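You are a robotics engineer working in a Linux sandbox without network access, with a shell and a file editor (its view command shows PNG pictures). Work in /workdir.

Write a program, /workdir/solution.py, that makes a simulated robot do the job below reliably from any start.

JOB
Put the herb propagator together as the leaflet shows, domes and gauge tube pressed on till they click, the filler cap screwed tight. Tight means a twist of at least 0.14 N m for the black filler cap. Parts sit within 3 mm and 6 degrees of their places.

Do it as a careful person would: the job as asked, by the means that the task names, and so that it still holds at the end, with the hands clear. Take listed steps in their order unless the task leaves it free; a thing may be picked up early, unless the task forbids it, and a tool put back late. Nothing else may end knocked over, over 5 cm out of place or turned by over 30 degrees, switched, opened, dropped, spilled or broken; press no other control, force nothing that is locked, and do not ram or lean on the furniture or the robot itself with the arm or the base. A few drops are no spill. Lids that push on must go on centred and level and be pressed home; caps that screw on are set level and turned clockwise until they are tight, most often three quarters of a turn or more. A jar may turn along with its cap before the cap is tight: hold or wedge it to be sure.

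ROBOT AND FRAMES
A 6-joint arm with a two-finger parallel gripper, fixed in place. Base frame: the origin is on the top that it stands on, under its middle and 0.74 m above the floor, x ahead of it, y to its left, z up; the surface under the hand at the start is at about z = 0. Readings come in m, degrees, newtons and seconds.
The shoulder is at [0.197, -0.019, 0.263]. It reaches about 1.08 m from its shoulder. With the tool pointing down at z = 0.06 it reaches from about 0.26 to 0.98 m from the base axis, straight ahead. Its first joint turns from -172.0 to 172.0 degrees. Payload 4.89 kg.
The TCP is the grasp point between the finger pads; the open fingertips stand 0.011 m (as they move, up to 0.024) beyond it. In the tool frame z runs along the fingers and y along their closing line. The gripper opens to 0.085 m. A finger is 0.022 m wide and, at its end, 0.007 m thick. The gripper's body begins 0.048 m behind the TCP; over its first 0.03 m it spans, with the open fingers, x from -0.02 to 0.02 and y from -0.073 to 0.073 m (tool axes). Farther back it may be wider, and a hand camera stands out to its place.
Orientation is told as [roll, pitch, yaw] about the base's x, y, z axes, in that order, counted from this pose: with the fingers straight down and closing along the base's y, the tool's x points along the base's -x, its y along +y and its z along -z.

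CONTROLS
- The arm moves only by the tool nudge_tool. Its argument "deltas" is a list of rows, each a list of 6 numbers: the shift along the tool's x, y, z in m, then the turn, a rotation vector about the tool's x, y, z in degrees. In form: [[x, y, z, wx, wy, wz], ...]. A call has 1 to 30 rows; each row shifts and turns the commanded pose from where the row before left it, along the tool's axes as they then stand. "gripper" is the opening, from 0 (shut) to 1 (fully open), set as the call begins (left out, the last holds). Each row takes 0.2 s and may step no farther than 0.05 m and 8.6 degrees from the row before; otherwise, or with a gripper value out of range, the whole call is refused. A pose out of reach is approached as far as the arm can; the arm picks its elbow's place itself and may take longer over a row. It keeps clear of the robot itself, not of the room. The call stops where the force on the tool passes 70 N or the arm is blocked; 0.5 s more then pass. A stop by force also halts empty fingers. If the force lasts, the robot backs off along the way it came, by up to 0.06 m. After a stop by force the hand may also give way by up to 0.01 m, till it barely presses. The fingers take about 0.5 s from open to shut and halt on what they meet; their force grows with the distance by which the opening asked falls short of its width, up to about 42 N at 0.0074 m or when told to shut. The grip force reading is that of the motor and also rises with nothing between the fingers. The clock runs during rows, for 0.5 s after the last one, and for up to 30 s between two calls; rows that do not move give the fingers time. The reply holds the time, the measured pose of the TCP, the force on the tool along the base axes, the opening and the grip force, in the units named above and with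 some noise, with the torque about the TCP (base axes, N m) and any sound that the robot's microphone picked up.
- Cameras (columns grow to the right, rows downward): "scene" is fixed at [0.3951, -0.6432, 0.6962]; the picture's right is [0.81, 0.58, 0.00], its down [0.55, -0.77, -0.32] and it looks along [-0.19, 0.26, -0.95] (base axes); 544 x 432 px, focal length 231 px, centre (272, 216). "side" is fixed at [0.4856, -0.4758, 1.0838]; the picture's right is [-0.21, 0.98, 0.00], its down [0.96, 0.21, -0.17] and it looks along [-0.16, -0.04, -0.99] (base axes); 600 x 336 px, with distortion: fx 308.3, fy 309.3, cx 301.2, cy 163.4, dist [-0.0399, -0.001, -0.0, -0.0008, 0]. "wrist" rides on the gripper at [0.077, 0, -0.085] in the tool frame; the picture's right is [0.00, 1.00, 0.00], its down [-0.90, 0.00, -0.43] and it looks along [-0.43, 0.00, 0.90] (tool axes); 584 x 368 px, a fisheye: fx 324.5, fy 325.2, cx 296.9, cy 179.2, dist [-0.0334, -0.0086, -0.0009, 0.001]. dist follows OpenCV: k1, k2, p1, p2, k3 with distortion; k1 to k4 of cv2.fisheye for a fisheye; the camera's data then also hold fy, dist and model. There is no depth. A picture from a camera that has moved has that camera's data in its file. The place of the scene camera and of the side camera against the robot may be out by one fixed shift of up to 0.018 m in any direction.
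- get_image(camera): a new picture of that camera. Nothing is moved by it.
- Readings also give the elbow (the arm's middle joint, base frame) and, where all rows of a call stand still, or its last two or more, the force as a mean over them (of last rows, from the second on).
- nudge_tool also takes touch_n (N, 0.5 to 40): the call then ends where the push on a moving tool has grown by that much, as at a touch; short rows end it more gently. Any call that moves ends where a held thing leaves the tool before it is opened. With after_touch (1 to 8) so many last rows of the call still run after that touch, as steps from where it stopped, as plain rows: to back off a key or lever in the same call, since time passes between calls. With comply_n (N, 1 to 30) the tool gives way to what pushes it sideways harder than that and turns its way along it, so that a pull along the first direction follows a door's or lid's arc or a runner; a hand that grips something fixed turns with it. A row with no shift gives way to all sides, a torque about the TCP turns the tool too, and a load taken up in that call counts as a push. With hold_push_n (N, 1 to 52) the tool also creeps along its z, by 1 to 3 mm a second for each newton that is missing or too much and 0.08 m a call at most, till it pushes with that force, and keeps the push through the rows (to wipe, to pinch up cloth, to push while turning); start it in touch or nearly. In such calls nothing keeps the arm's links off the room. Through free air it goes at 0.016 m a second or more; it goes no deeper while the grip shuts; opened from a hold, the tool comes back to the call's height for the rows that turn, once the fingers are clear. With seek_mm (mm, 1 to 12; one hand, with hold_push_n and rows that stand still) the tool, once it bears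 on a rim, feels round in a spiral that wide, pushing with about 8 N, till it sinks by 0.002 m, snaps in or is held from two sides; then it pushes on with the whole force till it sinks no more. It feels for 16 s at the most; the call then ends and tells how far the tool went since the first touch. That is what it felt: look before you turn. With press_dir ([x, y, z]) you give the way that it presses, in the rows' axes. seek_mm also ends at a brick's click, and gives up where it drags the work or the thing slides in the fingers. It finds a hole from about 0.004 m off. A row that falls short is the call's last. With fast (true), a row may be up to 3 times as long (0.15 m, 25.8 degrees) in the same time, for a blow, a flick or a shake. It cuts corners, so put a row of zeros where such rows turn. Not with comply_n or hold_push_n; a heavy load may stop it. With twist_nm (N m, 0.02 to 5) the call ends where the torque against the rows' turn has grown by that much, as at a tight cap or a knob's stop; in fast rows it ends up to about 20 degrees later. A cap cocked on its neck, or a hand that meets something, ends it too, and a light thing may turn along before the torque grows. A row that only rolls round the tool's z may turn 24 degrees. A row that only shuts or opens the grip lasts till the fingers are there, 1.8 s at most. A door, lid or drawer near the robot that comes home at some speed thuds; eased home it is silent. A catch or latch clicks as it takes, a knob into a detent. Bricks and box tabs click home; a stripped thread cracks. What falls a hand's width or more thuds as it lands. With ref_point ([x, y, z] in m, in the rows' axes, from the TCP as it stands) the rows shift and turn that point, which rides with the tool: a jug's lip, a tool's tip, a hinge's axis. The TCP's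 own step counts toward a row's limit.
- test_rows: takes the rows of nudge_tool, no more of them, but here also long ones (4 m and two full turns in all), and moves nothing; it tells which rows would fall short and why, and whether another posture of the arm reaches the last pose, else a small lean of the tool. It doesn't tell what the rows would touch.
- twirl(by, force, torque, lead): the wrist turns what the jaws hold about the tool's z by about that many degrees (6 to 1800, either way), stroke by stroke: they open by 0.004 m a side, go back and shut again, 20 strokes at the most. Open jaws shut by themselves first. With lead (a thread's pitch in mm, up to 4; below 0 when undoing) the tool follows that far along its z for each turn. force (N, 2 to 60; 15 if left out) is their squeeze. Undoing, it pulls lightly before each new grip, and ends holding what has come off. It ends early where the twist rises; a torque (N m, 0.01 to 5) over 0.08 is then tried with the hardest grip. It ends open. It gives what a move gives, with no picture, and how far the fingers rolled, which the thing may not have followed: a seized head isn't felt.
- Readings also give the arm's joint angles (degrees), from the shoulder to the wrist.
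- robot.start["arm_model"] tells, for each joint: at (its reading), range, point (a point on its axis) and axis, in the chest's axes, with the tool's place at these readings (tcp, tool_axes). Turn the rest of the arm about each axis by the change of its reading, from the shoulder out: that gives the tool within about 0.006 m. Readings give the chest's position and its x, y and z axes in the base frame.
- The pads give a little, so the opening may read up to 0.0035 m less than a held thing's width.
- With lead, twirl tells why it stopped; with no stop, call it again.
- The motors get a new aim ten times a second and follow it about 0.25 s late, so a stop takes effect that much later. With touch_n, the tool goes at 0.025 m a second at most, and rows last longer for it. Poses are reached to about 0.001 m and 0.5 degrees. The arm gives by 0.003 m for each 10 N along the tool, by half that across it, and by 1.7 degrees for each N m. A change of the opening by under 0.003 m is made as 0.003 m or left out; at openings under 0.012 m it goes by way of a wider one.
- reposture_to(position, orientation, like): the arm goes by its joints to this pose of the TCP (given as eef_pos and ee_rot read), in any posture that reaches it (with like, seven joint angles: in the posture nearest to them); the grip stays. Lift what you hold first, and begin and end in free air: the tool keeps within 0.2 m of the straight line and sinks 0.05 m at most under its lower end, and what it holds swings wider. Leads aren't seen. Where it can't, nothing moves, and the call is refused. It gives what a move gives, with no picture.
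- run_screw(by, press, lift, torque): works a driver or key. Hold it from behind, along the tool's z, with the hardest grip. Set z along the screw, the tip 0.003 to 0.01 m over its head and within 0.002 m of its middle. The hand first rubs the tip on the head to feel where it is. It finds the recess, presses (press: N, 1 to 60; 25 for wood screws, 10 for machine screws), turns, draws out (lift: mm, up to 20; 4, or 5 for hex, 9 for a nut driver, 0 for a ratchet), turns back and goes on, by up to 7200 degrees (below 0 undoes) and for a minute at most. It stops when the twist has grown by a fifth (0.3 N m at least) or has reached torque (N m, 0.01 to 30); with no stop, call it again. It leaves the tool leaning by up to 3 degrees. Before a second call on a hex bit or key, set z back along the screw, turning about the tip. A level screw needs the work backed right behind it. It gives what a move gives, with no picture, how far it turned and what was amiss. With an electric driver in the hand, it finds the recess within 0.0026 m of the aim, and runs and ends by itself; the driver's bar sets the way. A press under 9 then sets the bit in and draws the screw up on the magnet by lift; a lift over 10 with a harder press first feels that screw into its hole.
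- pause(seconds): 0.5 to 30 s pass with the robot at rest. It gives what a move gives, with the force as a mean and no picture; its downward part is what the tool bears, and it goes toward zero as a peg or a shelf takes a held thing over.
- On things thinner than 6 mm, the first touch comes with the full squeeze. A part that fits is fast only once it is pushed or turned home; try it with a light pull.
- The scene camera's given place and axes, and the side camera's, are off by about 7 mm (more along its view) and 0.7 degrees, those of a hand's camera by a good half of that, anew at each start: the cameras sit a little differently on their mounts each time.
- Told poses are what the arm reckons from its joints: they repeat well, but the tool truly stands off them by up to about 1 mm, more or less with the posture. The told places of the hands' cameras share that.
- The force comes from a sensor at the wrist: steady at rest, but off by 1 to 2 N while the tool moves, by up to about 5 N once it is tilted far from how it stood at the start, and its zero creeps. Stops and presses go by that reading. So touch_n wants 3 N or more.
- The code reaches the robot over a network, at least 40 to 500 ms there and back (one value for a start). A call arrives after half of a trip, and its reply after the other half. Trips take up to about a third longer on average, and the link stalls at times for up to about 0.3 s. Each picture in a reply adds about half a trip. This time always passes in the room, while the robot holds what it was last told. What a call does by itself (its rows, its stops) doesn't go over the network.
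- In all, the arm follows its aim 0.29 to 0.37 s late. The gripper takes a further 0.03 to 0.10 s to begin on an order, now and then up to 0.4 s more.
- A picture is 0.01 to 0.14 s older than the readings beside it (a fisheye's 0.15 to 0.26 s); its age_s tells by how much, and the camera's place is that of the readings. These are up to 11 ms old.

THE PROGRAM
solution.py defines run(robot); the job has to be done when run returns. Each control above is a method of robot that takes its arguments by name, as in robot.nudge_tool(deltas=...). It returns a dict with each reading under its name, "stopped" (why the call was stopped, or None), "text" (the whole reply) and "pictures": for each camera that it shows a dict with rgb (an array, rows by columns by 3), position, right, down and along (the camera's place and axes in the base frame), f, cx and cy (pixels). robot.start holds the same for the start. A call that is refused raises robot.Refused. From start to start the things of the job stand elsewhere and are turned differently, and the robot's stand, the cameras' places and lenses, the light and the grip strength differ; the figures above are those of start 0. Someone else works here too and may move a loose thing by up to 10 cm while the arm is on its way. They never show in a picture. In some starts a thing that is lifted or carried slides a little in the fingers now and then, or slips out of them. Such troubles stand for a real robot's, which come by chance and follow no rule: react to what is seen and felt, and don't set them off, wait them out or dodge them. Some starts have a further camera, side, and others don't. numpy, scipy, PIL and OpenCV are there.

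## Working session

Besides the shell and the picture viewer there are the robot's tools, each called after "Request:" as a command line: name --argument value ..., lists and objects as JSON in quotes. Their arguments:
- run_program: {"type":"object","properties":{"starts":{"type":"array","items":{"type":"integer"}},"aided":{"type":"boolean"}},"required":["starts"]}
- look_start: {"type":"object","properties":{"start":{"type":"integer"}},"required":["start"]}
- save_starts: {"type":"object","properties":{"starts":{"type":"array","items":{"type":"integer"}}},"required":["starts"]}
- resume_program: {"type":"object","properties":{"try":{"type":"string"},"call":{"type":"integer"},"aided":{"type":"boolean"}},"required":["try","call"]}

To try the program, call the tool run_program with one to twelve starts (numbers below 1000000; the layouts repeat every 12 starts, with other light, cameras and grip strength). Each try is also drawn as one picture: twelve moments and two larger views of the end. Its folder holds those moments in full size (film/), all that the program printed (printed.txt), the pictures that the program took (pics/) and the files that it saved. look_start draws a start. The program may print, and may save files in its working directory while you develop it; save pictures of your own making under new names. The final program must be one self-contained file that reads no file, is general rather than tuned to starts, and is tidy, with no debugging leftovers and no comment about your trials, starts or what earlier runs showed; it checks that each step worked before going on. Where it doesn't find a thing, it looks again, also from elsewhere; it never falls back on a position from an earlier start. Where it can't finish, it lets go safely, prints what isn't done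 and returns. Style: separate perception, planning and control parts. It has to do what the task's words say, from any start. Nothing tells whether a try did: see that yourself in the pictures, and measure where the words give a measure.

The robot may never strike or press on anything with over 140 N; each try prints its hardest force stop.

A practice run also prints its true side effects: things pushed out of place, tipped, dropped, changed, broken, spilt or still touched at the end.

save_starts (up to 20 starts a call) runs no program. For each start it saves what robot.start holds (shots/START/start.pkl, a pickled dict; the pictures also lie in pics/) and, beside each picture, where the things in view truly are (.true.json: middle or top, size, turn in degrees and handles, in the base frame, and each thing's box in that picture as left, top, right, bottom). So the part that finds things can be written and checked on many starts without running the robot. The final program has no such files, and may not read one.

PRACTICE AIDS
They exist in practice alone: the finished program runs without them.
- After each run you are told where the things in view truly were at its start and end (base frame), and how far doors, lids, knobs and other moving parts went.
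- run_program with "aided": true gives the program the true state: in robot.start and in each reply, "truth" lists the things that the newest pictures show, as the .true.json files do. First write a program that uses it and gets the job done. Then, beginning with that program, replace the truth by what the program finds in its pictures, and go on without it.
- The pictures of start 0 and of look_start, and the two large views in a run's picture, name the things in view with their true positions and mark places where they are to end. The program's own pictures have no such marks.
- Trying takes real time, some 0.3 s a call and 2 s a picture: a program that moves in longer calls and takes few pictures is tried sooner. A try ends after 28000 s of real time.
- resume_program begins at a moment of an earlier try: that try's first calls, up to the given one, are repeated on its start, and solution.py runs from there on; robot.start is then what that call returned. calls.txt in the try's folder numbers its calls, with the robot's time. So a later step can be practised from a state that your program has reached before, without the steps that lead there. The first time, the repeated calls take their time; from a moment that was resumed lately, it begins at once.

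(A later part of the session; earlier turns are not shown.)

```bash
cd /workdir; cat src/4_*.py
```

```text
# ======================================================================================================
# Planning
# ======================================================================================================

FIRST_JOINT = np.array([0.06, 0, 0.263])
UPPER_ARM, FOREARM, SIDE_STEP, WRIST_LINK, HAND_LENGTH = 0.425, 0.392, 0.134, 0.1, 0.242
JOINT_RANGE = np.array([(-122, -90, 16, -60, 15, -171), (116, 105, 159, 265, 165, 171)])
FOREARM_RADII = (0.062, 0.064, 0.064, 0.058, 0.05, 0.046, 0.05, 0.06, 0.069, 0.071, 0.064)
FOREARM_PADDING = 0.02              # by so much these balls are wider than the forearm's tube
LINK_BALLS = [np.array([(0, 0.145, z, 0.078) for z in np.linspace(0, UPPER_ARM, 9)]),
              np.array([(0, 0.007, z, radius) for z, radius in zip(np.linspace(0, FOREARM, 11), FOREARM_RADII)]
                       + [(0, 0.05, 0, 0.062), (0, -0.02, FOREARM, 0.046)]),
              np.array([(0, -0.06, 0, 0.052)] + [(0, 0, z, 0.052) for z in (-0.02, 0.02, 0.06, 0.105)])]
ROW_LENGTH, ROW_ANGLE = 0.045, 8.0
APPROACH = 0.08                     # how far the hand stands back from a part to look at it
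ROOM = 0.012                        # what is kept free round the robot on its way
TRAVEL_HEIGHT = 0.085               # hand and load pass over anything that stands loose on the top


def link_frames(joints):
    """The poses of the upper arm, the forearm, the wrist and the tool."""
    base, shoulder, elbow, pitch, sway, roll = joints
    upper = shift(*FIRST_JOINT) @ turn(z=base) @ turn(y=shoulder)
    fore = upper @ shift(z=UPPER_ARM) @ turn(y=elbow)
    wrist = fore @ shift(y=SIDE_STEP, z=FOREARM) @ turn(y=90 - pitch)
    tool = wrist @ shift(z=WRIST_LINK) @ turn(y=90) @ turn(x=sway - 90) @ turn(z=roll) @ shift(z=HAND_LENGTH)
    return upper, fore, wrist, tool


def solve_joints(tool):
    """The joint angles, with the elbow up, that bring the tool to a pose; None if there are none."""
    wrist = carry(tool, (0, 0, -HAND_LENGTH)) - FIRST_JOINT
    if np.hypot(*wrist[:2]) < SIDE_STEP + 0.02:
        return None
    base = heading(wrist) - np.degrees(np.arcsin(SIDE_STEP / np.hypot(*wrist[:2])))
    across, _, fingers = (turn(z=-base) @ tool)[:3, :3].T
    link = unit(np.array([-fingers[2], 0, fingers[0]]))
    out, _, up = carry(turn(z=-base), wrist) - WRIST_LINK * link
    cosine = (out ** 2 + up ** 2 - UPPER_ARM ** 2 - FOREARM ** 2) / (2 * UPPER_ARM * FOREARM)
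    if abs(cosine) > 1:
        return None
    elbow = np.degrees(np.arccos(cosine))
    shoulder = heading((up, out)) - heading((UPPER_ARM + FOREARM * cosine, FOREARM * np.sqrt(1 - cosine ** 2)))
    pitch = shoulder + elbow + heading(link[::2])
    roll = heading((-across @ link, across @ np.cross(link, fingers)))
    joints = np.array([(base + 180) % 360 - 180, shoulder, elbow, pitch, np.degrees(np.arccos(fingers[1])), roll])
    return joints if (joints >= JOINT_RANGE[0]).all() and (joints <= JOINT_RANGE[1]).all() else None


def placed(pose, balls):
    return np.column_stack([carry(pose, balls[:, :3]), balls[:, 3]])


def gaps_to(balls, obstacles):
    return np.array([(thing.distance(balls[:, :3], 0.09) - balls[:, 3]).min() for thing in obstacles])


def gap_between(balls, others):
    return (np.linalg.norm(balls[:, None, :3] - others[:, :3], axis=2) - balls[:, 3:] - others[:, 3]).min()


def robot_gaps(tools, opening, obstacles):
    """How near the robot comes to each obstacle and to the top at these poses; below 0 if one is out of reach."""
    hand, arm, blocked = [], [], np.full(len(obstacles) + 1, -1.0)
    for tool in tools:
        joints = solve_joints(tool)
        if joints is None:
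            return blocked
        upper, fore, wrist = (placed(frame, balls) for frame, balls in zip(link_frames(joints), LINK_BALLS))
        body = placed(tool, WRIST_BALLS)
        if min(gap_between(body, upper), gap_between(body[3:], fore) + FOREARM_PADDING) < 0:
            return blocked
        hand += [placed(tool, hand_balls(round(opening, 3))), body]
        arm += [upper[3:], fore, wrist]
    balls = np.concatenate(hand + arm)
    return np.r_[gaps_to(balls, obstacles), (balls[:, 2] - balls[:, 3]).min()]


def robot_gap(tools, opening, obstacles):
    return robot_gaps(tools, opening, obstacles).min()


@dataclass
class Load:
    """A thing in the fingers."""
    thing: Thing
    in_tool: np.ndarray
    width: float
    taken_at: np.ndarray = None     # the pose of the tool as the fingers shut
    as_taken: np.ndarray = None     # its pose in the tool before it was lifted

    @property
    def grip(self):
        return Grip(inverse(self.in_tool), self.width, 0.0)

    def gaps(self, tools, obstacles):
        points = np.concatenate([carry(tool @ self.in_tool, self.thing.shape.surface) for tool in tools])
        return gaps_to(np.column_stack([points, np.zeros(len(points))]), obstacles)


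def straight_line(start, end, length=ROW_LENGTH, angle=ROW_ANGLE):
    """Poses, a row apart, from one pose (left out) to another."""
    step, (distance, swing) = difference(start, end), separation(start, end)
    count = 1 + int(max(distance / length, swing / angle))
    return [start @ displacement(step * index / count) for index in range(1, count + 1)]


def joint_line(start, end):
    """Poses, a row apart, along which all joints turn evenly; None if an end is out of reach."""
    first, last = solve_joints(start), solve_joints(end)
    if first is None or last is None:
        return None
    poses, share = [start], 0.0
    while share < 1:
        step = 1 - share
        while True:
            pose = link_frames(first + (share + step) * (last - first))[-1]
            excess = max(np.divide(separation(poses[-1], pose), (ROW_LENGTH, ROW_ANGLE)))
            if excess <= 1 and step * abs(last - first).max() < 12:
                break
            step /= max(1.03 * excess, 1.1)
        poses.append(pose)
        share += step + 1e-9
    return poses[1:]


def routes(start, end, opening, obstacles, load=None):
    """Ways between two poses that keep well clear of everything, the lowest first; each is legs of poses."""
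    def gaps(poses):
        return np.r_[robot_gaps(poses, opening, obstacles), load.gaps(poses, obstacles) if load else []]

    def is_clear(poses, room=ROOM):
        return (gaps(poses) >= room).all()

    def raised(pose, height, pull):
        lowest = carry(pose, hand_balls(round(opening, 3))[:, :3])[:, 2].min()
        if load:
            lowest = min(lowest, carry(pose @ load.in_tool, load.thing.shape.corners)[:, 2].min())
        outward = pose[:2, 3] - FIRST_JOINT[:2]
        return shift(*pull * (0.55 * unit(outward) - outward), max(0.0, height - lowest)) @ pose

    def room_at(pose, narrow):
        """The room to keep from each thing on the way from a pose; if narrow, only as much as from the nearest."""
        room = gaps([pose])
        room = np.minimum(ROOM, room - 0.3 * abs(room) - 0.0003)
        return np.minimum(room, max(room.min(), 0.001)) if narrow else room

    def climb(pose, narrow):
        """Short steps that lead from a tight place up and into the open."""
        steps = [shift(*0.012 * unit(np.array(way))) for way in product((-1, 0, 1), (-1, 0, 1), (0, 1)) if any(way)]
        steps += [shift(*FIRST_JOINT) @ turn(z=angle) @ shift(*-FIRST_JOINT) for angle in (1.5, -1.5)]
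        poses, room = [pose], room_at(pose, narrow)
        while len(poses) < 25 and not is_clear(straight_line(pose, raised(pose, TRAVEL_HEIGHT, 0), 0.02)):
            options = [(gaps([step @ pose]), step @ pose) for step in steps]
            _, pose = best_of((min(left.min(), 2 * ROOM) + 0.3 * there[2, 3], there)
                              for left, there in options if (left >= room).all())
            if pose is None:
                break
            poses.append(pose)
        return poses

    def way_up(pose, height, pull, narrow):
        top = raised(pose, height, pull)
        return is_clear([top]) and is_clear(straight_line(pose, top, 0.02), room_at(pose, narrow)) and [top]

    heights = TRAVEL_HEIGHT + np.array([0, 0.025, 0.05, 0.08, 0.12, 0.17, 0.25, 0.33])
    for narrow, cramped in product((False, True), repeat=2):
        leaving, coming = (climb(pose, narrow) if cramped else [pose] for pose in (start, end))
        for height, pull in product(heights, (0, 0.25, 0.6)):
            first = way_up(leaving[-1], height, pull, narrow)
            last = first and way_up(coming[-1], height, pull, narrow)
            middle = last and joint_line(*first, *last)
            if middle and is_clear(middle):
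                legs = [leaving[1:], *straight_legs(leaving[-1], *first), middle, *straight_legs(*last, coming[-1]),
                        coming[-2::-1]]
                yield [leg for leg in legs if leg]


def halts(start, end):
    """Poses for a detour: in the open, or where only the first joint has yet to turn or only it has turned."""
    first, last = solve_joints(start), solve_joints(end)
    if first is None or last is None:
        return []
    base, *_, roll = (first + last) / 2
    postures = [(share * base, 15, 100, 115, 90, roll) for share in (1.0, 0.75, 0.5)]
    corners = [(last[0], *first[1:]), (first[0], *last[1:])]
    return ([link_frames(joints)[-1] for joints in postures]
            + [shift(z=0.1) @ link_frames(joints)[-1] for joints in corners])


def ways(start, end, *conditions):
    """A few routes between two poses, and then detours."""
    yield from islice(routes(start, end, *conditions), 5)
    for halt in halts(start, end):
        for there, onward in zip(routes(start, halt, *conditions), islice(routes(halt, end, *conditions), 1)):
            yield there + onward


def straight_legs(*corners):
    return [straight_line(start, end, 0.03) for start, end in zip(corners, corners[1:]) if not np.allclose(start, end)]


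def standing_back(tool):
    return tool @ shift(z=-APPROACH)


def way_back(tool):
    """Poses through which the hand comes to a pose and leaves it."""
    return [tool @ shift(z=-back) for back in np.linspace(0.02, APPROACH, 4)]


@dataclass(eq=False)
class Grip:
    pose: np.ndarray                # of the tool, in the part's frame
    width: float
    cost: float                     # how much less sure it is than the best one
    rough: bool = False             # then the part shifts as the fingers shut, and is only taken elsewhere


def both_ways(*tilts):
    return sorted({sign * tilt for tilt in tilts for sign in (1, -1)}, key=abs)


def grips(frame, width, depth, tilts, cost=0.0):
    """Grips that close along a frame's y, lean about it and reach a depth past its origin (millimetres)."""
    reach = shift(z=depth * MM - fingertip(width * MM))
    return [Grip(frame @ TOOL_DOWN @ turn(y=tilt) @ reach, width * MM, cost) for tilt in tilts]


def grips_down_to(floor, width, tilts, cost=0.0):
    """Grips on an upright round part that keep the pads' lowest corner at a height and near its axis."""
    def corner(tilt):
        side = 1 if tilt >= 0 else -1
        return shift(side * (PAD - 19 * abs(tilt) / 90) * MM, 0, floor * MM), shift(side * PAD * MM)

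    return [Grip(low @ TOOL_DOWN @ turn(y=tilt) @ middle @ shift(z=-fingertip(width * MM)), width * MM, cost)
            for tilt in tilts for low, middle in [corner(tilt)]]


def grips_across(height, width, past, tilts, cost=0.0):
    """Grips on a round part that may be lying: the pads' leading corner goes only so far past its axis."""
    depths = [(past - PAD * abs(np.cos(angle))) / np.sin(angle) for angle in np.radians(np.abs(tilts))]
    return [grip for tilt, depth in zip(tilts, depths)
            for grip in grips(shift(z=height * MM), width, depth, [tilt], cost)]


def spares_wrist(shape, grip):
    """Whether a part in this grip keeps clear of the wrist and its camera."""
    return gaps_to(placed(grip.pose, WRIST_BALLS), [Thing("", shape, np.eye(4))]).min() > 0


PAD = 11                            # half a finger's breadth, in millimetres
LEANS, ACROSS = both_ways(0, 10, 20, 30, 45, 60), both_ways(45, 60, 75, 90, 105, 120, 135)
WICK_BY_SIDE = [grip for x, side in product((0, 40, -40, 70, -70), (1, -1))
                for grip in grips(shift(x * MM, side * 17 * MM, 9.2 * MM) @ turn(x=-90 * side), 18.4, 14, [0])]
WICK_BY_END = grips(shift(75 * MM) @ turn(x=180), 34, 9.5, [60])
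GRIPS = {
    WICK: [grip for x, depth in product((0, 30, -30, 60, -60), (9.5, 5.5))
           for grip in grips(shift(x * MM, 0, 18.5 * MM), 34, depth, LEANS[:9], abs(x) / 60 + (9.5 - depth) / 2)]
    + [replace(grip, rough=True) for x, roll in product((0, 40, -40), (12, -12))
       for grip in grips(shift(x * MM, 0, 18.5 * MM) @ turn(x=roll), 35, 9, LEANS[:3], 2 + abs(x) / 60)]
    + [grip for x in (0, 50, -50) for grip in grips(shift(x * MM) @ turn(x=180), 34, 9.5, LEANS[:7])]
    + WICK_BY_SIDE + WICK_BY_END,
    FLOAT: grips_down_to(47, 6, LEANS + both_ways(75)) + grips_across(30, 6, 5, ACROSS[:8], 3)
    + [replace(grip, rough=True) for grip in grips_down_to(3, 29.6, both_ways(30, 45, 60), 1)
       + grips(shift(z=7.4 * MM) @ turn(x=90), 14.8, -4.5, [0], 4)],
    DECK: [grip for side in (90, -90) for grip in grips(shift(7.5 * MM, 0, 19 * MM) @ turn(z=side), 29, 12, [0])]
    + [replace(grip, pose=shift(RING_PLACES[YELLOW] * MM) @ turn(z=side) @ grip.pose)
       for side in (0, 180, 30, 210, -30, 150) for grip in grips_down_to(8, 55.2, LEANS[:9], 2)],
    TUBE: grips_down_to(34, 24.6, LEANS[:5]) + grips_across(29, 24.6, 8, both_ways(30) + ACROSS)
    + grips_across(27, 24.6, 5, ACROSS, 3) + grips(shift(z=24 * MM) @ turn(x=90), 50, 3, [0], 2),
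    CAP: grips_down_to(5, 35.6, LEANS + both_ways(68, 75)) + grips(shift(z=8 * MM) @ turn(x=90), 16, 6, [0], 3)
    + [replace(grip, pose=CAP_OVER @ grip.pose) for grip in grips_down_to(5, 35.6, both_ways(30, 45, 60), 1)],
    DOME: grips_down_to(52.5, 14, LEANS + both_ways(75)) + grips_down_to(14, 53, both_ways(45, 60, 70, 78), 4)
    + grips_across(20, 53, 10, ACROSS[:8], 4),
    **{shape: grips_down_to(42.5, 56, LEANS + both_ways(75)) + grips_across(44, 56, 10, ACROSS[2:], 3)
       for shape in POTS.values()},
}
GRIPS = {shape: [grip for grip in options if spares_wrist(shape, grip)] for shape, options in GRIPS.items()}
REACHING_ROOM, RELEASE_ROOM = 0.018, 0.006          # how much wider than the part the fingers open


@dataclass
class Site:
    """A pose at which a part is to be taken or left, and what limits the hand there."""
    part: Thing
    pose: np.ndarray
    obstacles: list
    leaving: bool = False           # then the part comes down from above
    is_tight: bool = False          # then, as in leaving, the fingers open only a little
    is_seat: bool = False           # then the grip has to be sure, and upright enough to press
    shunned: list = ()              # poses of the tool that have gone wrong
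    margin: float = 0.001           # the least room round the robot

    def opening(self, width):
        return min(width + (RELEASE_ROOM if self.leaving or self.is_tight else REACHING_ROOM), FULL_OPENING)

    def failures(self, tool):
        return sum((np.array(separation(tool, other)) < (0.015, 25)).all() for other in self.shunned)

    def gap(self, tool, width):
        """The least room round the robot as it comes and goes."""
        opening, least = self.opening(width), 1.0
        above = [shift(z=height) @ tool for height in np.linspace(0, 0.07, 4 if self.leaving else 1)]
        for tools, breadth in (([tool], opening), (way_back(tool), opening), (above, width)):
            least = least if least < 0 else min(least, robot_gap(tools, breadth, self.obstacles))
        return least

    def candidates(self, grip):
        """The poses (cost, tool) in reach that hold the part in a grip, the cheapest first."""
        rated = []
        for likeness in () if grip.rough and self.is_seat else self.part.shape.likenesses:
            tool = self.pose @ likeness @ grip.pose
            slant = lean(tool @ TOOL_DOWN)
            joints = solve_joints(tool) if slant <= (47 if self.is_seat else 80) else None
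            if joints is not None and (self.is_seat or self.failures(tool) < 2):
                cost = grip.cost + (slant / 25) ** 2 + slant / 50 + (joints[5] / 200) ** 2
                rated.append((cost + 10 * self.failures(tool), tool))
        return sorted(rated, key=lambda hold: hold[0])

    def hold(self, grip, budget=np.inf):
        """The cheapest (cost, tool) that holds the part in a grip and touches nothing; or None."""
        best = None
        for cost, tool in self.candidates(grip):
            if cost >= budget:
                break
            gap = self.gap(tool, grip.width)
            cost += 0.006 / np.clip(gap, 1e-6, 0.02) - 0.3
            if gap > self.margin and cost < budget:
                best, budget = (cost, tool), cost
        return best


def plan_transfer(start, goal):
    """The grip, and the tool's pose at the start, that best take a part from one site to another; or None."""
    def least_cost(site, grip):
        return min((cost for cost, _ in site.candidates(grip)), default=np.inf)

    bounds = [(least_cost(start, grip), least_cost(goal, grip), grip) for grip in GRIPS[start.part.shape]]
    best, budget = None, np.inf
    for first, last, grip in sorted(bounds, key=lambda bound: bound[0] + bound[1]):
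        pick = first + last < budget and start.hold(grip, budget - last)
        place = pick and goal.hold(grip, budget - pick[0])
        if place:
            best, budget = (grip, pick[1]), pick[0] + place[0]
    return best


def free_spots(top, near, obstacles):
    """Places on the bare top with room for the arm, well apart; the near, open and surest ones first."""
    grid = np.array(list(product(np.arange(-0.8, 0.8, 0.025), np.arange(-0.8, 0.8, 0.025), [0.01])))
    points = grid[abs(np.linalg.norm(grid, axis=1) - 0.58) < 0.2] + FIRST_JOINT * (1, 1, 0)
    room = np.min([thing.distance(points, 0.1) for thing in obstacles], 0)
    beyond = np.maximum([-top.depth(point) for point in points], 0)
    costs = np.linalg.norm(points - near, axis=1) + 3 * beyond + 8 * np.maximum(0.09 - room, 0)
    wanted, spots = (room > 0.055) & (beyond < 0.1), []
    for x, y, _ in points[wanted][np.argsort(costs[wanted])]:
        hand = shift(x, y, 0.05) @ turn(z=heading((x, y))) @ TOOL_DOWN
        if all(np.hypot(x - other[0], y - other[1]) > 0.06 for other in spots):
            if top.bareness((x, y), 0.07) > 0.95 and robot_gap([hand], 0.05, obstacles) > ROOM:
                spots.append((x, y))
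                yield x, y


def resting_places(part, attitudes, top, obstacles):
    """Poses in which a part can be put down on the bare top, clear of everything."""
    shape, spots = part.shape, list(islice(free_spots(top, part.middle, obstacles), 9))
    for attitude, spot in product(attitudes, spots):
        for angle in (0,) if shape.spin == 0 and lean(attitude) < 1 else range(0, 360, 45):
            pose = shape.resting(turn(z=angle) @ attitude, *spot)
            points = carry(pose, shape.surface)
            if least_distance(points, obstacles) > 0.025 and top.bareness_under(points) > 0.95:
                yield pose


def plan_stopover(start, goal, poses):
    """A site on the top where a part can be left, and taken again in a grip that suits its goal; or None."""
    options = GRIPS[start.part.shape]
    lasts, poses = [grip for grip in options if goal.hold(grip)], list(poses)
    for budget in (6, 12, 20):
        firsts = [grip for grip in options if start.hold(grip, budget)]
        for pose in poses if firsts else ():
            stopover = replace(start, pose=pose, leaving=True)
            if any(replace(start, pose=pose).hold(grip, budget) for grip in lasts) and any(map(stopover.hold, firsts)):
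                return stopover
    return None


def is_in_way(other, site):
    """Whether another thing keeps the hand from a grip that it could otherwise take at a site."""
    freed = replace(site, obstacles=[thing for thing in site.obstacles if thing is not other])
    return any(freed.hold(grip, 20) and not site.hold(grip, 20) for grip in GRIPS[site.part.shape])


def slides(site, top):
    """Level shifts over the bare top that take a part into the open, the most promising first."""
    def remoteness(place):
        return min((np.linalg.norm(place[:2] - spot) for spot in spots), default=0.0)

    points, middle, rated = carry(site.pose, site.part.shape.surface), site.part.middle, []
    spots = list(islice(free_spots(top, middle, site.obstacles), 20))
    room = min(least_distance(points, site.obstacles), 0.002) - 0.0015
    for angle in range(0, 360, 15):
        options = []
        for slide in carry(turn(z=angle), [(length, 0, 0) for length in (0.05, 0.1, 0.16)]):
            gaps = [least_distance(points + share * slide, site.obstacles) for share in np.linspace(0.1, 1, 10)]
            is_on_top = top.depth(middle + slide) > min(0.0, top.depth(middle)) - 0.02
            is_handier = remoteness(middle + slide) < max(remoteness(middle), 0.15)
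            if min(gaps) > room and is_on_top and is_handier and top.bareness_under(points + slide) > 0.9:
                merit = min(gaps[-1], 0.06) - 0.15 * np.linalg.norm(slide) - 0.3 * remoteness(middle + slide)
                options.append((merit, slide))
        rated += [best_of(options)] if options else []
    return [slide for _, slide in sorted(rated, key=lambda option: -option[0])]


def plan_shove(site, top):
    """The tool's poses (start, end) between which shut fingers push a part out of a cramped place; or None."""
    part, angles = site.part, range(0, 360, 45)
    body = carry(site.pose, part.shape.solids[0].corners)
    turns = [turn(z=side) @ turn(y=slant) @ turn(z=roll) @ TOOL_DOWN @ shift(z=-fingertip(0.0))
             for slant, side, roll in product((0, 25, 45, 65), angles, angles) if slant or not side]
    for slide, share in product(slides(site, top), (0.4, 0.7)):
        tip = np.array([[*body[:, :2].mean(0), body[:, 2].min() + share * np.ptp(body[:, 2])]])
        while part.distance(tip)[0] < 0.01:
            tip -= 0.002 * unit(slide)
        for start in shift(*tip[0]) @ turns if least_distance(tip + (0, 0, 0.01), site.obstacles) > 0.009 else ():
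            while gaps_to(placed(start, hand_balls(0.0)), [part]).min() < 0.003:
                start = shift(*-0.005 * unit(slide)) @ start
            end = shift(*slide) @ start
            paths = ([start], way_back(start), straight_line(start, end, 0.02), way_back(end))
            if all(robot_gap(path, 0.0, site.obstacles) > 0.002 for path in paths) and not site.failures(start):
                if robot_gap([start @ shift(z=-back) for back in (0.01, 0.03, 0.05)], 0.0, [part]) > 0.001:
                    return start, end
    return None


def swivel(tool, pose):
    """The tool's poses that lay the wick down round its lower end, while its upper end turns in the fingers."""
    def about(point, angle):
        return shift(*point) @ turn(*angle * axis) @ shift(*-point)

    foot, head = sorted(carry(pose, [(-0.095, 0, 0), (0.095, 0, 0)]), key=lambda end: end[2])
    axis, pads = unit(np.cross(head - foot, (0, 0, -1))), carry(tool, (0, 0, 0.012))
    return [about(foot, angle) @ about(pads, -2 * angle) @ tool for angle in np.linspace(0, 38, 11)]


def plan_righting(sites):
    """The first of some sites with the wick aslant from which it can be laid down upright; or None."""
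    def suits(site, grip):
        hold = site.hold(grip)
        return hold and (grip in WICK_BY_SIDE or robot_gap(swivel(hold[1], site.pose), 0.04, site.obstacles) > 0)

    return next((site for site in sites if any(suits(site, grip) for grip in WICK_BY_SIDE + WICK_BY_END)), None)


def viewpoints(part, height, start, others):
    """Poses of the tool from which the hand camera looks down on a part from a height, the handiest first."""
    target, rated, now = part.middle, [], solve_joints(start)
    beside = [other for other in others if in_sight(np.array([target]), target + (0, 0, height), [other])[0]]
    for side, slope, roll in product(range(0, 360, 30), (25.5, 5, 40, 55), (0, 45, -45, 90, -90)):
        camera = (shift(*target) @ turn(z=side) @ TOOL_DOWN @ turn(y=-slope) @ turn(z=90 + roll)
                  @ shift(z=-height / np.cos(np.radians(slope))))
        tool = camera @ inverse(CAMERA_IN_TOOL)
        joints = solve_joints(tool)
        if joints is not None:
            way = 0 if now is None else abs(joints - now).max()
            rated.append((lean(tool @ TOOL_DOWN) / 12 + (slope / 35) ** 2 + way / 120 + (joints[5] / 170) ** 2, tool))
    for _, tool in sorted(rated, key=lambda option: option[0]):
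        if robot_gap([tool], FULL_OPENING, [part, *others]) > 0.015:
            if in_sight(np.array([target]), camera_place(tool), beside)[0]:
                yield tool


def handy(place):
    """The point on the top nearest to a place over which the arm is neither folded nor stretched."""
    outward = place[:2] - FIRST_JOINT[:2]
    return np.r_[FIRST_JOINT[:2] + unit(outward) * np.clip(np.linalg.norm(outward), 0.42, 0.7), 0]


def lookouts(places, height, start):
    """Four poses that look to all sides, over these places in turn or as near them as is handy."""
    now, rolls = solve_joints(start), (-135, -45, 45, 135)
    for place, roll in zip(cycle(places), rolls if now is None or now[5] < 0 else rolls[::-1]):
        over = shift(*handy(place)) @ shift(z=height)
        ahead = solve_joints(over @ turn(z=heading(place)) @ TOOL_DOWN)
        if ahead is not None:
            yield over @ turn(z=ahead[0] - roll) @ TOOL_DOWN


def offsets_round(tool, radius=0.0016):
    """Level shifts that search round the tool's place, first where its camera judges worst, and lead back."""
    ahead = heading(tool[:3, 1]) + 90
    return [carry(turn(z=ahead + angle), (radius, 0, 0))[:2] for angle in (0, 180, 60, 240, 120, 300)] + [(0, 0)]


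def nearest_likeness(shape, goal, pose):
    """Of all poses in which the shape looks as it does at the goal, the one nearest to a pose."""
    relative = inverse(goal) @ pose
    angle = heading((relative[0, 0] + relative[1, 1], relative[1, 0] - relative[0, 1]))
    if shape.spin:
        angle = round(angle * shape.spin / 360) * 360 / shape.spin
    return goal @ turn(z=angle)


@dataclass
class Step:
    """One step of the leaflet. Heights count from the seat."""
    part: Thing
    base: Thing                     # what the part goes onto
    seat: tuple                     # its place there, in millimetres
    clear: float                    # at this height it is above all that it might meet
    near: float                     # and at this one just above what guides it
    fastening: str = None
    slack: float = 0.002            # if it bears higher than this, it has missed its seat

    @property
    def goal(self):
        return self.base.pose @ shift(*np.array(self.seat) * MM)


def leaflet_steps(trough):
    deck = Thing("pot deck", DECK)
    names = {ORANGE: "orange", YELLOW: "yellow", BLUE: "blue"}
    pots = {colour: Thing(f"{name} pot", POTS[colour]) for colour, name in names.items()}
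    return [Step(Thing("wick bar", WICK), trough, (0, 0, 5.8), 0.07, 0.01),
            Step(Thing("float", FLOAT), trough, (135, 0, 6), 0.07, 0.01),
            Step(deck, trough, (28.5, 0, 46.3), 0.06, 0.033, slack=0.003),
            Step(Thing("gauge tube", TUBE), deck, (COLLAR_PLACE, 0, 5.2), 0.045, 0.017, "click", 0.006),
            Step(Thing("filler cap", CAP), trough, (NECK_PLACE, 0, 61.3), 0.045, 0.016, "screw", 0.0035),
            *(Step(pot, deck, (RING_PLACES[colour], 0, -21.4), 0.065, 0.025, slack=0.003)
              for colour, pot in pots.items()),
            *(Step(Thing(f"dome of the {pot.name}", DOME), pot, (0, 0, 47), 0.045, 0.013, "click", 0.003)
              for pot in pots.values())]
```

```bash
cd /workdir; cat src/6_job.py
```

```text
# ======================================================================================================
# The job
# ======================================================================================================

SURVEY_HEIGHT, CLOSE = 0.37, 0.2    # of the hand as it surveys the top, and of the camera as it inspects a part
ATTEMPTS = 10
FOUND, FOUND_ASKEW = 0.55, 0.45     # the least score of a search on the top, and of one among other things
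FOUND_LEAFLET, CALIBRATED = 0.35, 0.8
CAP_TORQUE = 0.3                    # newton metres


class Job:
    def __init__(self, robot):
        self.arm, self.scene = Arm(robot), Scene()
        self.trough = Thing("trough", TROUGH)
        self.leaflet, self.wall = Thing("leaflet", LEAFLET), Thing("wall", WALL)
        self.steps = leaflet_steps(self.trough)
        self.scene.things += [self.trough, *(step.part for step in self.steps), self.leaflet, self.wall]
        self.load, self.troubles = None, (Trouble, robot.Refused)
        self.shunned = []                           # holds that went wrong
        self.fallen = set()                         # parts that may lie any way up
        self.lodged = set()                         # parts that were left on the assembly
        self.fastened = set()                       # parts that have clicked or been screwed tight
        self.rechecked = None                       # the step for which the trough was last sought anew

    # ---- moving and looking

    def look(self):
        if self.load:
            self.load.thing.pose = self.arm.pose @ self.load.in_tool
        return self.scene.view(self.arm.picture(), self.arm.width)

    def obstacles(self):
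        return self.scene.others(self.load and self.load.thing)

    def site(self, part, pose=None, **limits):
        return Site(part, part.pose if pose is None else pose, self.scene.others(part), shunned=self.shunned, **limits)

    def seat(self, step):
        return self.site(step.part, step.goal, leaving=True, is_seat=True)

    def travel(self, pose, opening=FULL_OPENING, onward=()):
        """Takes the hand to a pose, if there is a clear way there and onward. Empty fingers open as asked."""
        breadth = self.load.width if self.load else max(opening, self.arm.width)
        for legs in ways(self.arm.aim, pose, breadth, self.obstacles(), self.load):
            if self.arm.allows([*chain(*legs), *onward]):
                self.arm.follow(legs, **{} if self.load else {"gripper": min(opening / FULL_OPENING, 1.0)})
                return True
        return False

    def look_round(self, *places, height=SURVEY_HEIGHT):
        return [self.look() for pose in lookouts(places, height, self.arm.aim) if self.travel(pose)]

    def views_of(self, part, *heights):
        """Views down onto a part from these heights, each from another side, as far as the arm gets there."""
        eyes = []
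        for height in heights:
            poses = (pose for pose in viewpoints(part, height, self.arm.aim, self.scene.others(part))
                     if all(np.linalg.norm(camera_place(pose) - eye) > 0.53 * height for eye in eyes))
            if any(map(self.travel, islice(poses, 12))):
                eyes.append(camera_place(self.arm.aim))
                yield self.look()

    def stations(self):
        """Places over the top from which to search it."""
        centre = self.trough.middle
        places = [carry(shift(*centre) @ turn(z=angle), (0.33, 0, 0)) for angle in (0, 180, 60, 240, 120, 300)]
        return [centre] + [place for place in map(handy, places) if self.scene.top.bareness(place, 0.15) > 0.6]

    # ---- finding things

    def find_trough(self):
        """Goes over the top till the hand camera shows the trough; returns views all round it."""
        views = [View(picture, opening=self.arm.width if name == "wrist" else None)
                 for name, picture in self.arm.robot.start["pictures"].items()]
        glimpses = [pose[:3, 3] for _, pose in detect(sights_of(views, STAND), TROUGH, np.eye(4))[:2]]
        self.arm.withdraw(shift(z=max(0.0, SURVEY_HEIGHT - self.arm.aim[2, 3])) @ self.arm.aim)
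        sweep = [carry(turn(z=angle), self.arm.aim[:3, 3]) for angle in (0, 40, -40, 80, -80, 120, -120)]
        top = Top(views)
        for place in map(handy, glimpses + sweep):
            if top.bareness(place, 0.15) < 0.3 and np.linalg.norm((place - self.arm.aim[:3, 3])[:2]) > 0.1:
                continue
            views = self.look_round(place)
            top.note(views)
            matches = detect(sights_of(views, STAND), TROUGH, np.eye(4))
            if matches and matches[0][0] > FOUND:
                self.trough.pose = matches[0][1]
                is_near = np.linalg.norm((handy(self.trough.middle) - place)[:2]) < 0.1
                return views if is_near else self.look_round(self.trough.middle) or views
        raise Trouble("the trough is not to be seen")

    def spot_leaflet(self, views):
        """Looks for the leaflet in views, unless its place is known; returns whether it is known then."""
        if views and self.leaflet.pose is None:
            agreement, pose = detect_leaflet(sights_of(views, self.scene.others()))
            if agreement > FOUND_LEAFLET:
                self.leaflet.pose = self.wall.pose = pose
        return self.leaflet.pose is not None

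    def calibrate(self):
        """Calibrates the hand camera on the trough, if need be from other heights; returns views all round it.

        The near views are from over both its ends: from one place, a turned camera looks like a turned trough.
        """
        for height in (0.17, 0.2, 0.23):
            views = self.scene.balance(self.find_trough())
            self.spot_leaflet(views)
            ends = carry(self.trough.pose, [(0.12, 0, 0), (-0.12, 0, 0)])
            if self.scene.calibrate(views, self.look_round(*ends, height=height), self.trough) > CALIBRATED:
                return views
        raise Trouble("the pictures of the trough do not agree")

    def survey(self):
        """Finds the trough, the leaflet and every part."""
        views = self.calibrate()
        self.scene.assembly[self.trough] = None
        missing = sorted((step.part for step in self.steps), key=lambda part: -part.shape.radius)
        missing = [part for part in missing if not self.spot(views, part)]
        for station in self.stations()[1:]:
            if not self.spot_leaflet(views) or missing:
                views = self.look_round(station)
                missing = [part for part in missing if not self.spot(views, part)]
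        for thing in self.scene.others(self.wall, *STAND):
            self.scene.top.extend(thing)

    def spot(self, views, part, reach=np.inf):
        """Looks for a loose part in views; returns whether it is there. Where it was, its edges alone will do."""
        attitudes = [np.eye(4)] + (part.shape.rests if part in self.fallen or part.shape is TUBE else [])
        score, pose = self.scene.search(views, part, attitudes, reach)
        if score > FOUND:
            part.pose = pose
            return True
        return reach < np.inf and self.scene.settle(views, [part], STANDING) > SURE_SUPPORT

    def inspect(self, part, reach):
        """Looks for a part round where it was last seen, till a close view shows it; returns whether one did."""
        for view in self.views_of(part, CLOSE, 0.28, 0.34, CLOSE):
            expected = part.middle
            if not self.spot([view], part, reach):
                continue
            if view.eye[2] - expected[2] > 1.1 * CLOSE or np.linalg.norm(part.middle - expected) > 0.05:
                view = next(self.views_of(part, CLOSE), None)
                if view is None or not self.spot([view], part, 0.13):
                    continue
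            self.check_neighbours(view, part)
            return True
        return False

    def inspect_all_round(self, part, is_seen):
        """Looks from several sides whether a part leans or lies on other things; returns whether it does."""
        views = list(self.views_of(part, *[CLOSE if is_seen else 0.28] * 3))
        if len(views) < 2:
            return False
        level, _ = self.scene.search(views, part, [], 0.0)
        score, pose = self.scene.search_askew(views, part, 0.03 if is_seen else 0.15)
        if score > max(FOUND_ASKEW, level + 0.06):
            part.pose = pose
        return part.pose is pose

    def pin_down(self, part, reach):
        """Finds just how a part lies round where it was last seen; returns whether it is there."""
        is_seen = self.inspect(part, reach)
        if part in self.fallen:
            is_seen |= self.inspect_all_round(part, is_seen)
            if is_seen and part.shape is CAP:
                self.find_mouth(part)
        return is_seen

    def find_mouth(self, cap):
        """Looks at a fallen cap from several sides till one of its faces shows which way round it lies."""
        poses = (cap_pose_by_mouth(view, cap.pose) for view in self.views_of(cap, *[CLOSE] * 5))
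        cap.pose = next((pose for pose in poses if pose is not None), cap.pose)

    def examine(self, part):
        """Looks down on a part that was left on the assembly; returns whether it is still about there."""
        for view in self.views_of(part, CLOSE, CLOSE):
            self.scene.follow_assembly([view], self.trough)
            if self.scene.settle([view], [part], ASKEW) > LEAST_SUPPORT:
                return True
        return False

    def find(self, part):
        """Makes sure where a loose part is: close by, and if need be all over the top."""
        if part in self.lodged and self.examine(part):
            return
        self.lodged.discard(part)
        if part.pose is not None and self.pin_down(part, 0.3 if part in self.fallen else 0.13):
            return
        self.fallen.add(part)
        for station in self.stations():
            part.pose = None
            if self.spot(self.look_round(station), part) and self.pin_down(part, 0.13):
                return
        part.pose = None
        raise Trouble("it is not to be seen")

    def check_neighbours(self, view, part):
        """Notes whether a loose thing near a part has been moved."""
        for other in self.scene.neighbours(part, 0.19):
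            points = carry(other.pose, other.shape.surface)
            if (view.shows(points) & in_sight(points, view.eye, self.scene.others(other))).mean() > 0.7:
                if self.scene.settle([view], [other], STANDING) < 0.55:
                    self.spot([view], other, 0.13)

    # ---- taking and leaving

    def reach_round(self, part, tool, opening):
        """Brings the open fingers round a part, and watches that it stays where it is meanwhile."""
        if not self.travel(standing_back(tool), opening, [tool]):
            self.shunned.append(tool)
            raise Trouble("there is no clear way to it")
        for back in (0.035, 0.0):
            if self.arm.feel(tool @ shift(z=-back)):
                self.shunned.append(tool)
                self.fallen.add(part)
                raise Trouble("the hand met something")
            before = part.pose
            support = self.scene.settle([self.look()], [part], STANDING)
            if support < 0.8 * LEAST_SUPPORT or separation(before, part.pose)[0] > 0.006:
                part.pose = before
                self.shunned.append(tool)
                raise Trouble("it is not seen where it was")
            tool = part.pose @ inverse(before) @ tool
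        if separation(self.arm.pose, tool)[0] > 0.0015:
            self.arm.feel(tool @ inverse(self.arm.pose) @ self.arm.aim)
        return tool

    def grasp(self, site, grip, tool):
        """Shuts the fingers on a part, and looks how it sits in them while its height is still sure."""
        part = site.part
        tool = self.reach_round(part, tool, site.opening(grip.width))
        self.arm.shut(grip.width)
        if not self.arm.holds(grip.width):
            self.arm.set_fingers(site.opening(grip.width))
            self.fallen.add(part)
            raise Trouble("the fingers did not close on it")
        along, _, deep = difference(self.arm.pose, tool)[:3]
        self.load = Load(part, shift(along, 0, deep) @ inverse(tool) @ part.pose, self.arm.width, self.arm.pose)
        self.lodged.discard(part)
        self.scene.settle([self.look()], [part], STANDING)
        self.load.in_tool = self.load.as_taken = inverse(self.arm.pose) @ part.pose

    def shove(self, part, stroke):
        """Pushes a part along with shut fingers."""
        start, end = stroke
        self.shunned.append(start)
        self.fallen.add(part)
        self.arm.set_fingers(0.0)
        if self.travel(standing_back(start), 0.0, stroke):
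            if not self.arm.feel(start):
                self.arm.feel(end)
                part.pose = shift(*(self.arm.pose - start)[:2, 3]) @ part.pose
            self.arm.withdraw(standing_back(self.arm.aim))

    def restage(self, start, goal):
        """Moves a part to a place on the top from which it can be taken to a goal; returns whether there is one."""
        stopover = plan_stopover(start, goal, self.resting_places(start.part))
        if stopover:
            self.grasp(start, *plan_transfer(start, stopover))
            self.put_down(chain([stopover.pose], self.resting_places(start.part)))
        return bool(stopover)

    def make_room(self, part):
        """Moves a neighbour that keeps the hand from a part, or else pushes the part into the open."""
        def move_one_of(others):
            return any(self.restage(site, site) for site in map(self.site, others))

        neighbours = self.scene.neighbours(part, 0.13)
        if not move_one_of(other for other in neighbours if is_in_way(other, self.site(part, is_tight=True))):
            stroke = plan_shove(self.site(part), self.scene.top)
            if stroke:
                self.shove(part, stroke)
            elif not move_one_of(neighbours):
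                raise Trouble("it cannot be gripped where it lies")

    def take(self, part, goal):
        """Takes a part in a grip that suits a goal, or else makes that easier; returns whether it is held."""
        for is_tight in (False, True):
            start = self.site(part, leaving=part in self.lodged, is_tight=is_tight)
            transfer = plan_transfer(start, goal)
            if transfer:
                self.grasp(start, *transfer)
                return True
            if self.restage(start, goal):
                return False
        self.make_room(part)
        return False

    def right_wick(self, wick):
        """Sets a fallen wick upright: from its side it is tipped over, from its felt it is turned end over end."""
        on_felt = lean(wick.pose) > 135
        poses = self.resting_places(wick, [turn(y=45) if on_felt else turn(x=50)])
        aslant = plan_righting(self.site(wick, pose, leaving=True) for pose in poses)
        if aslant is None:
            raise Trouble("there is no room to turn it over")
        if self.take(wick, aslant):
            self.set_down([aslant.pose])
            if on_felt:
                self.arm.send(swivel(self.arm.aim, self.arm.pose @ self.load.in_tool), touch_n=4 * TOUCH)
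            self.let_go()
            wick.pose = aslant.pose

    def fetch(self, step):
        for _ in range(4):
            self.find(step.part)
            if step.part.shape is WICK and lean(step.part.pose) > 45:
                self.right_wick(step.part)
            elif self.take(step.part, self.seat(step)):
                return
        raise Trouble("it does not come to lie where it can be gripped")

    def holds_load(self):
        return self.arm.holds(self.load.width)

    def tool_for(self, goal):
        """The tool's pose that puts the load at a goal, turned no further than need be."""
        shape, in_tool = self.load.thing.shape, self.load.in_tool
        return nearest_likeness(shape, goal, self.arm.pose @ in_tool) @ inverse(in_tool)

    def carry_to(self, site, height):
        """Carries the load to a height over a site; returns whether there was a way."""
        for _ in range(3):
            hold = replace(site, margin=0.0).hold(self.load.grip)
            if hold is None:
                break
            if self.travel(shift(z=height) @ hold[1], onward=[hold[1]]):
                return True
            self.shunned.append(hold[1])
        return False

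    def measure_load(self, view):
        """Finds how the load sits in the fingers now, unless they hide it."""
        if not self.holds_load():
            raise Trouble("it slipped out of the fingers")
        between_fingers = shift(*self.arm.pose[:3, 3]) @ turn(z=heading(self.arm.pose[:3, 1]) - 90)
        self.scene.settle([view], [self.load.thing], HELD, between_fingers)
        self.load.in_tool = inverse(self.arm.pose) @ self.load.thing.pose
        view.cover(self.load.thing)

    def height_over(self, goal):
        return (self.arm.pose @ self.load.in_tool)[2, 3] - goal[2, 3]

    def lower(self, goal):
        """Sinks gently till the load bears on something."""
        height = self.height_over(goal)
        touched = self.arm.feel(shift(z=-height - 0.008) @ self.arm.aim, max(height / 30, 0.0004), LIGHT_TOUCH)
        if not self.holds_load():
            raise Trouble("it slipped out of the fingers")
        if not touched:
            raise Trouble("it met nothing to bear on")

    def let_go(self):
        load, self.load = self.load, None
        load.thing.pose = self.arm.pose @ load.in_tool
        self.arm.set_fingers(load.width + RELEASE_ROOM + 0.001)
        self.arm.move(standing_back(self.arm.aim))

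    def resting_places(self, part, attitudes=None):
        attitudes = attitudes or [np.eye(4), *part.shape.rests]
        return resting_places(part, attitudes, self.scene.top, self.scene.others(part))

    def set_down(self, poses):
        """Lowers the load onto the top, in the first of these poses that can be reached."""
        for pose in poses:
            if self.carry_to(self.site(self.load.thing, pose, leaving=True), 0.03):
                self.fallen.add(self.load.thing)
                return self.lower(pose)
        raise Trouble("there is no place to put it down")

    def put_down(self, poses):
        self.set_down(poses)
        self.let_go()

    # ---- putting together

    def aim_at_seat(self, step, views):
        """Adds a view of the load and its seat, and sets the one over the other; returns whether that took little."""
        views.append(self.look())
        self.measure_load(views[-1])
        before, rating = step.goal, self.scene.follow_assembly(views[:1] + views[1:][-1:], step.base)
        least = LEAST_SUPPORT if step is self.rechecked else SURE_SUPPORT
        if rating < least or separation(before, step.goal)[0] > 0.008:
            self.rechecked = step
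            self.scene.search_assembly(self.look_round(self.trough.middle))
            raise Trouble("the trough is not seen clearly where it was")
        tool = self.tool_for(shift(z=self.height_over(step.goal)) @ step.goal)
        if robot_gap([tool, self.tool_for(step.goal)], self.load.width, self.obstacles()) < -0.001:
            raise Trouble("it has slid too far in the fingers")
        distance, angle = separation(self.arm.pose, tool)
        self.arm.adjust(tool)
        return distance < 0.002 and angle < 1.5

    def line_up(self, step):
        """Brings the load to just above its seat."""
        if not self.carry_to(self.seat(step), step.clear):
            raise Trouble("it cannot be brought to its seat in this grip")
        views = []
        self.aim_at_seat(step, views)
        if self.arm.feel(shift(z=step.near - self.height_over(step.goal)) @ self.arm.aim):
            raise Trouble("it met something above its seat")
        if not any(self.aim_at_seat(step, views) for _ in range(3)):
            raise Trouble("it does not hold still over its seat")

    def set_in(self, step):
        """Lowers the load onto its seat, feeling for it if it bears on a rim, and presses what has to click."""
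        def is_aloft():
            heights.append(self.height_over(step.goal))
            has_sunk = heights[-1] < min(step.slack + 0.002, max(heights) - 0.0022)
            return self.arm.clicks == clicks and heights[-1] > step.slack and not has_sunk

        clicks, centred, heights = self.arm.clicks, self.arm.pose, []
        self.lower(step.goal)
        for offset in offsets_round(centred):
            if is_aloft():
                self.arm.move(shift(z=0.003) @ self.arm.aim)
                self.arm.adjust(shift(*offset, self.arm.pose[2, 3] - centred[2, 3]) @ centred)
                self.lower(step.goal)
        if is_aloft():
            self.arm.press(10, seek_mm=4)
        if is_aloft():
            raise Trouble("it does not go into its seat")
        if step.fastening == "click":
            for force in (20, 26, 32):
                if self.arm.clicks == clicks:
                    self.arm.press(force)
            if self.arm.clicks == clicks:
                raise Trouble("it does not click")
            self.fastened.add(step.part)

    def is_seated(self, step, view):
        self.scene.follow_assembly([view], step.base)
        seat = step.part.pose = nearest_likeness(step.part.shape, step.goal, step.part.pose)
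        if step.fastening == "click":
            return True
        support = self.scene.settle([view], [step.part], STANDING)
        return support > LEAST_SUPPORT and separation(seat, step.part.pose)[0] < 0.0025

    def check_seated(self, step):
        """Looks whether the part that was just let go sits in its place, if in doubt also from elsewhere."""
        views = chain([self.look()], self.views_of(step.part, CLOSE, CLOSE))
        if not any(self.is_seated(step, view) for view in views):
            raise Trouble("it does not sit in its place")

    def screw_tight(self, cap):
        """Turns the cap clockwise till it holds the torque twice. One that jams early is undone again."""
        grip = GRIPS[CAP][0]
        hold = self.site(cap).hold(grip)
        if hold is None:
            raise Trouble("it cannot be reached from straight above")
        self.reach_round(cap, hold[1], grip.width + REACHING_ROOM)
        total, stops = 0.0, 0
        for _ in range(6):
            rolled, met = self.arm.twirl(720, CAP_TORQUE)
            total, stops = total + rolled, met * (stops + 1)
            if stops >= 2 and rolled < 30:
                break
        is_tight = stops >= 2 and total > 200
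        if is_tight:
            self.fastened.add(cap)
            cap.pose = shift(z=-0.0043) @ cap.pose
        else:
            self.arm.twirl(-min(total + 180, 900), 3 * CAP_TORQUE)
            self.arm.set_fingers(grip.width + REACHING_ROOM)
        self.arm.move(standing_back(self.arm.aim))
        if not is_tight:
            raise Trouble("it does not screw tight")

    def fit(self, step):
        if self.load is None:
            self.fetch(step)
        self.line_up(step)
        self.set_in(step)
        self.lodged.add(step.part)
        self.let_go()
        self.check_seated(step)
        if step.fastening == "screw":
            self.screw_tight(step.part)

    def recover(self, step, keep):
        """Gets the hand clear after a trouble; a load is put down unless it is to be kept."""
        part = self.load.thing if self.load else step.part
        if self.load and not self.holds_load():
            last, self.load = carry(self.arm.pose @ self.load.in_tool, part.shape.middle), None
            part.pose = part.shape.resting(np.eye(4), *last[:2])
            self.fallen.add(part)
            if part is step.part and np.linalg.norm(last[:2] - step.goal[:2, 3]) < 0.02:
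                part.pose = step.goal
                self.lodged.add(part)
        if self.load is None:
            if self.arm.aim[2, 3] < 0.17:
                self.arm.withdraw(standing_back(self.arm.aim))
            return
        if separation(self.arm.pose, self.load.taken_at)[0] < 0.001:
            self.shunned.append(self.load.taken_at)
            return self.let_go()
        self.arm.withdraw(shift(z=max(0.0, step.clear - self.height_over(step.goal))) @ self.arm.aim)
        self.load.in_tool = self.load.as_taken
        part.pose = self.arm.pose @ self.load.in_tool
        if not keep or part is not step.part:
            self.put_down(self.resting_places(part))

    def install(self, step):
        """Carries out one step, and tries it again after a trouble."""
        for attempt in range(ATTEMPTS):
            try:
                if attempt:
                    self.recover(step, keep=attempt % 2)
                if step.part not in self.fastened:
                    self.fit(step)
                self.scene.assembly[step.part] = step.base
                return
            except self.troubles as trouble:
                print(f"{step.part.name}: {trouble}")
        raise Trouble(f"the {step.part.name} could not be fitted")

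    def give_up(self, step):
        """Leaves the load on the top, or else on whatever is under it."""
        with suppress(*self.troubles):
            self.recover(step, keep=False)
        with suppress(*self.troubles):
            if self.load:
                self.arm.feel(shift(z=-self.height_over(np.eye(4)) - 0.02) @ self.arm.aim)
                self.let_go()

    def run(self):
        left = list(self.steps)
        try:
            self.survey()
            while left:
                self.install(left[0])
                left.pop(0)
            print("The propagator is put together.")
        except self.troubles as trouble:
            self.give_up(left[0])
            print(f"Stopped: {trouble}. Not done: {', '.join(step.part.name for step in left)}.")


def run(robot):
    Job(robot).run()
```

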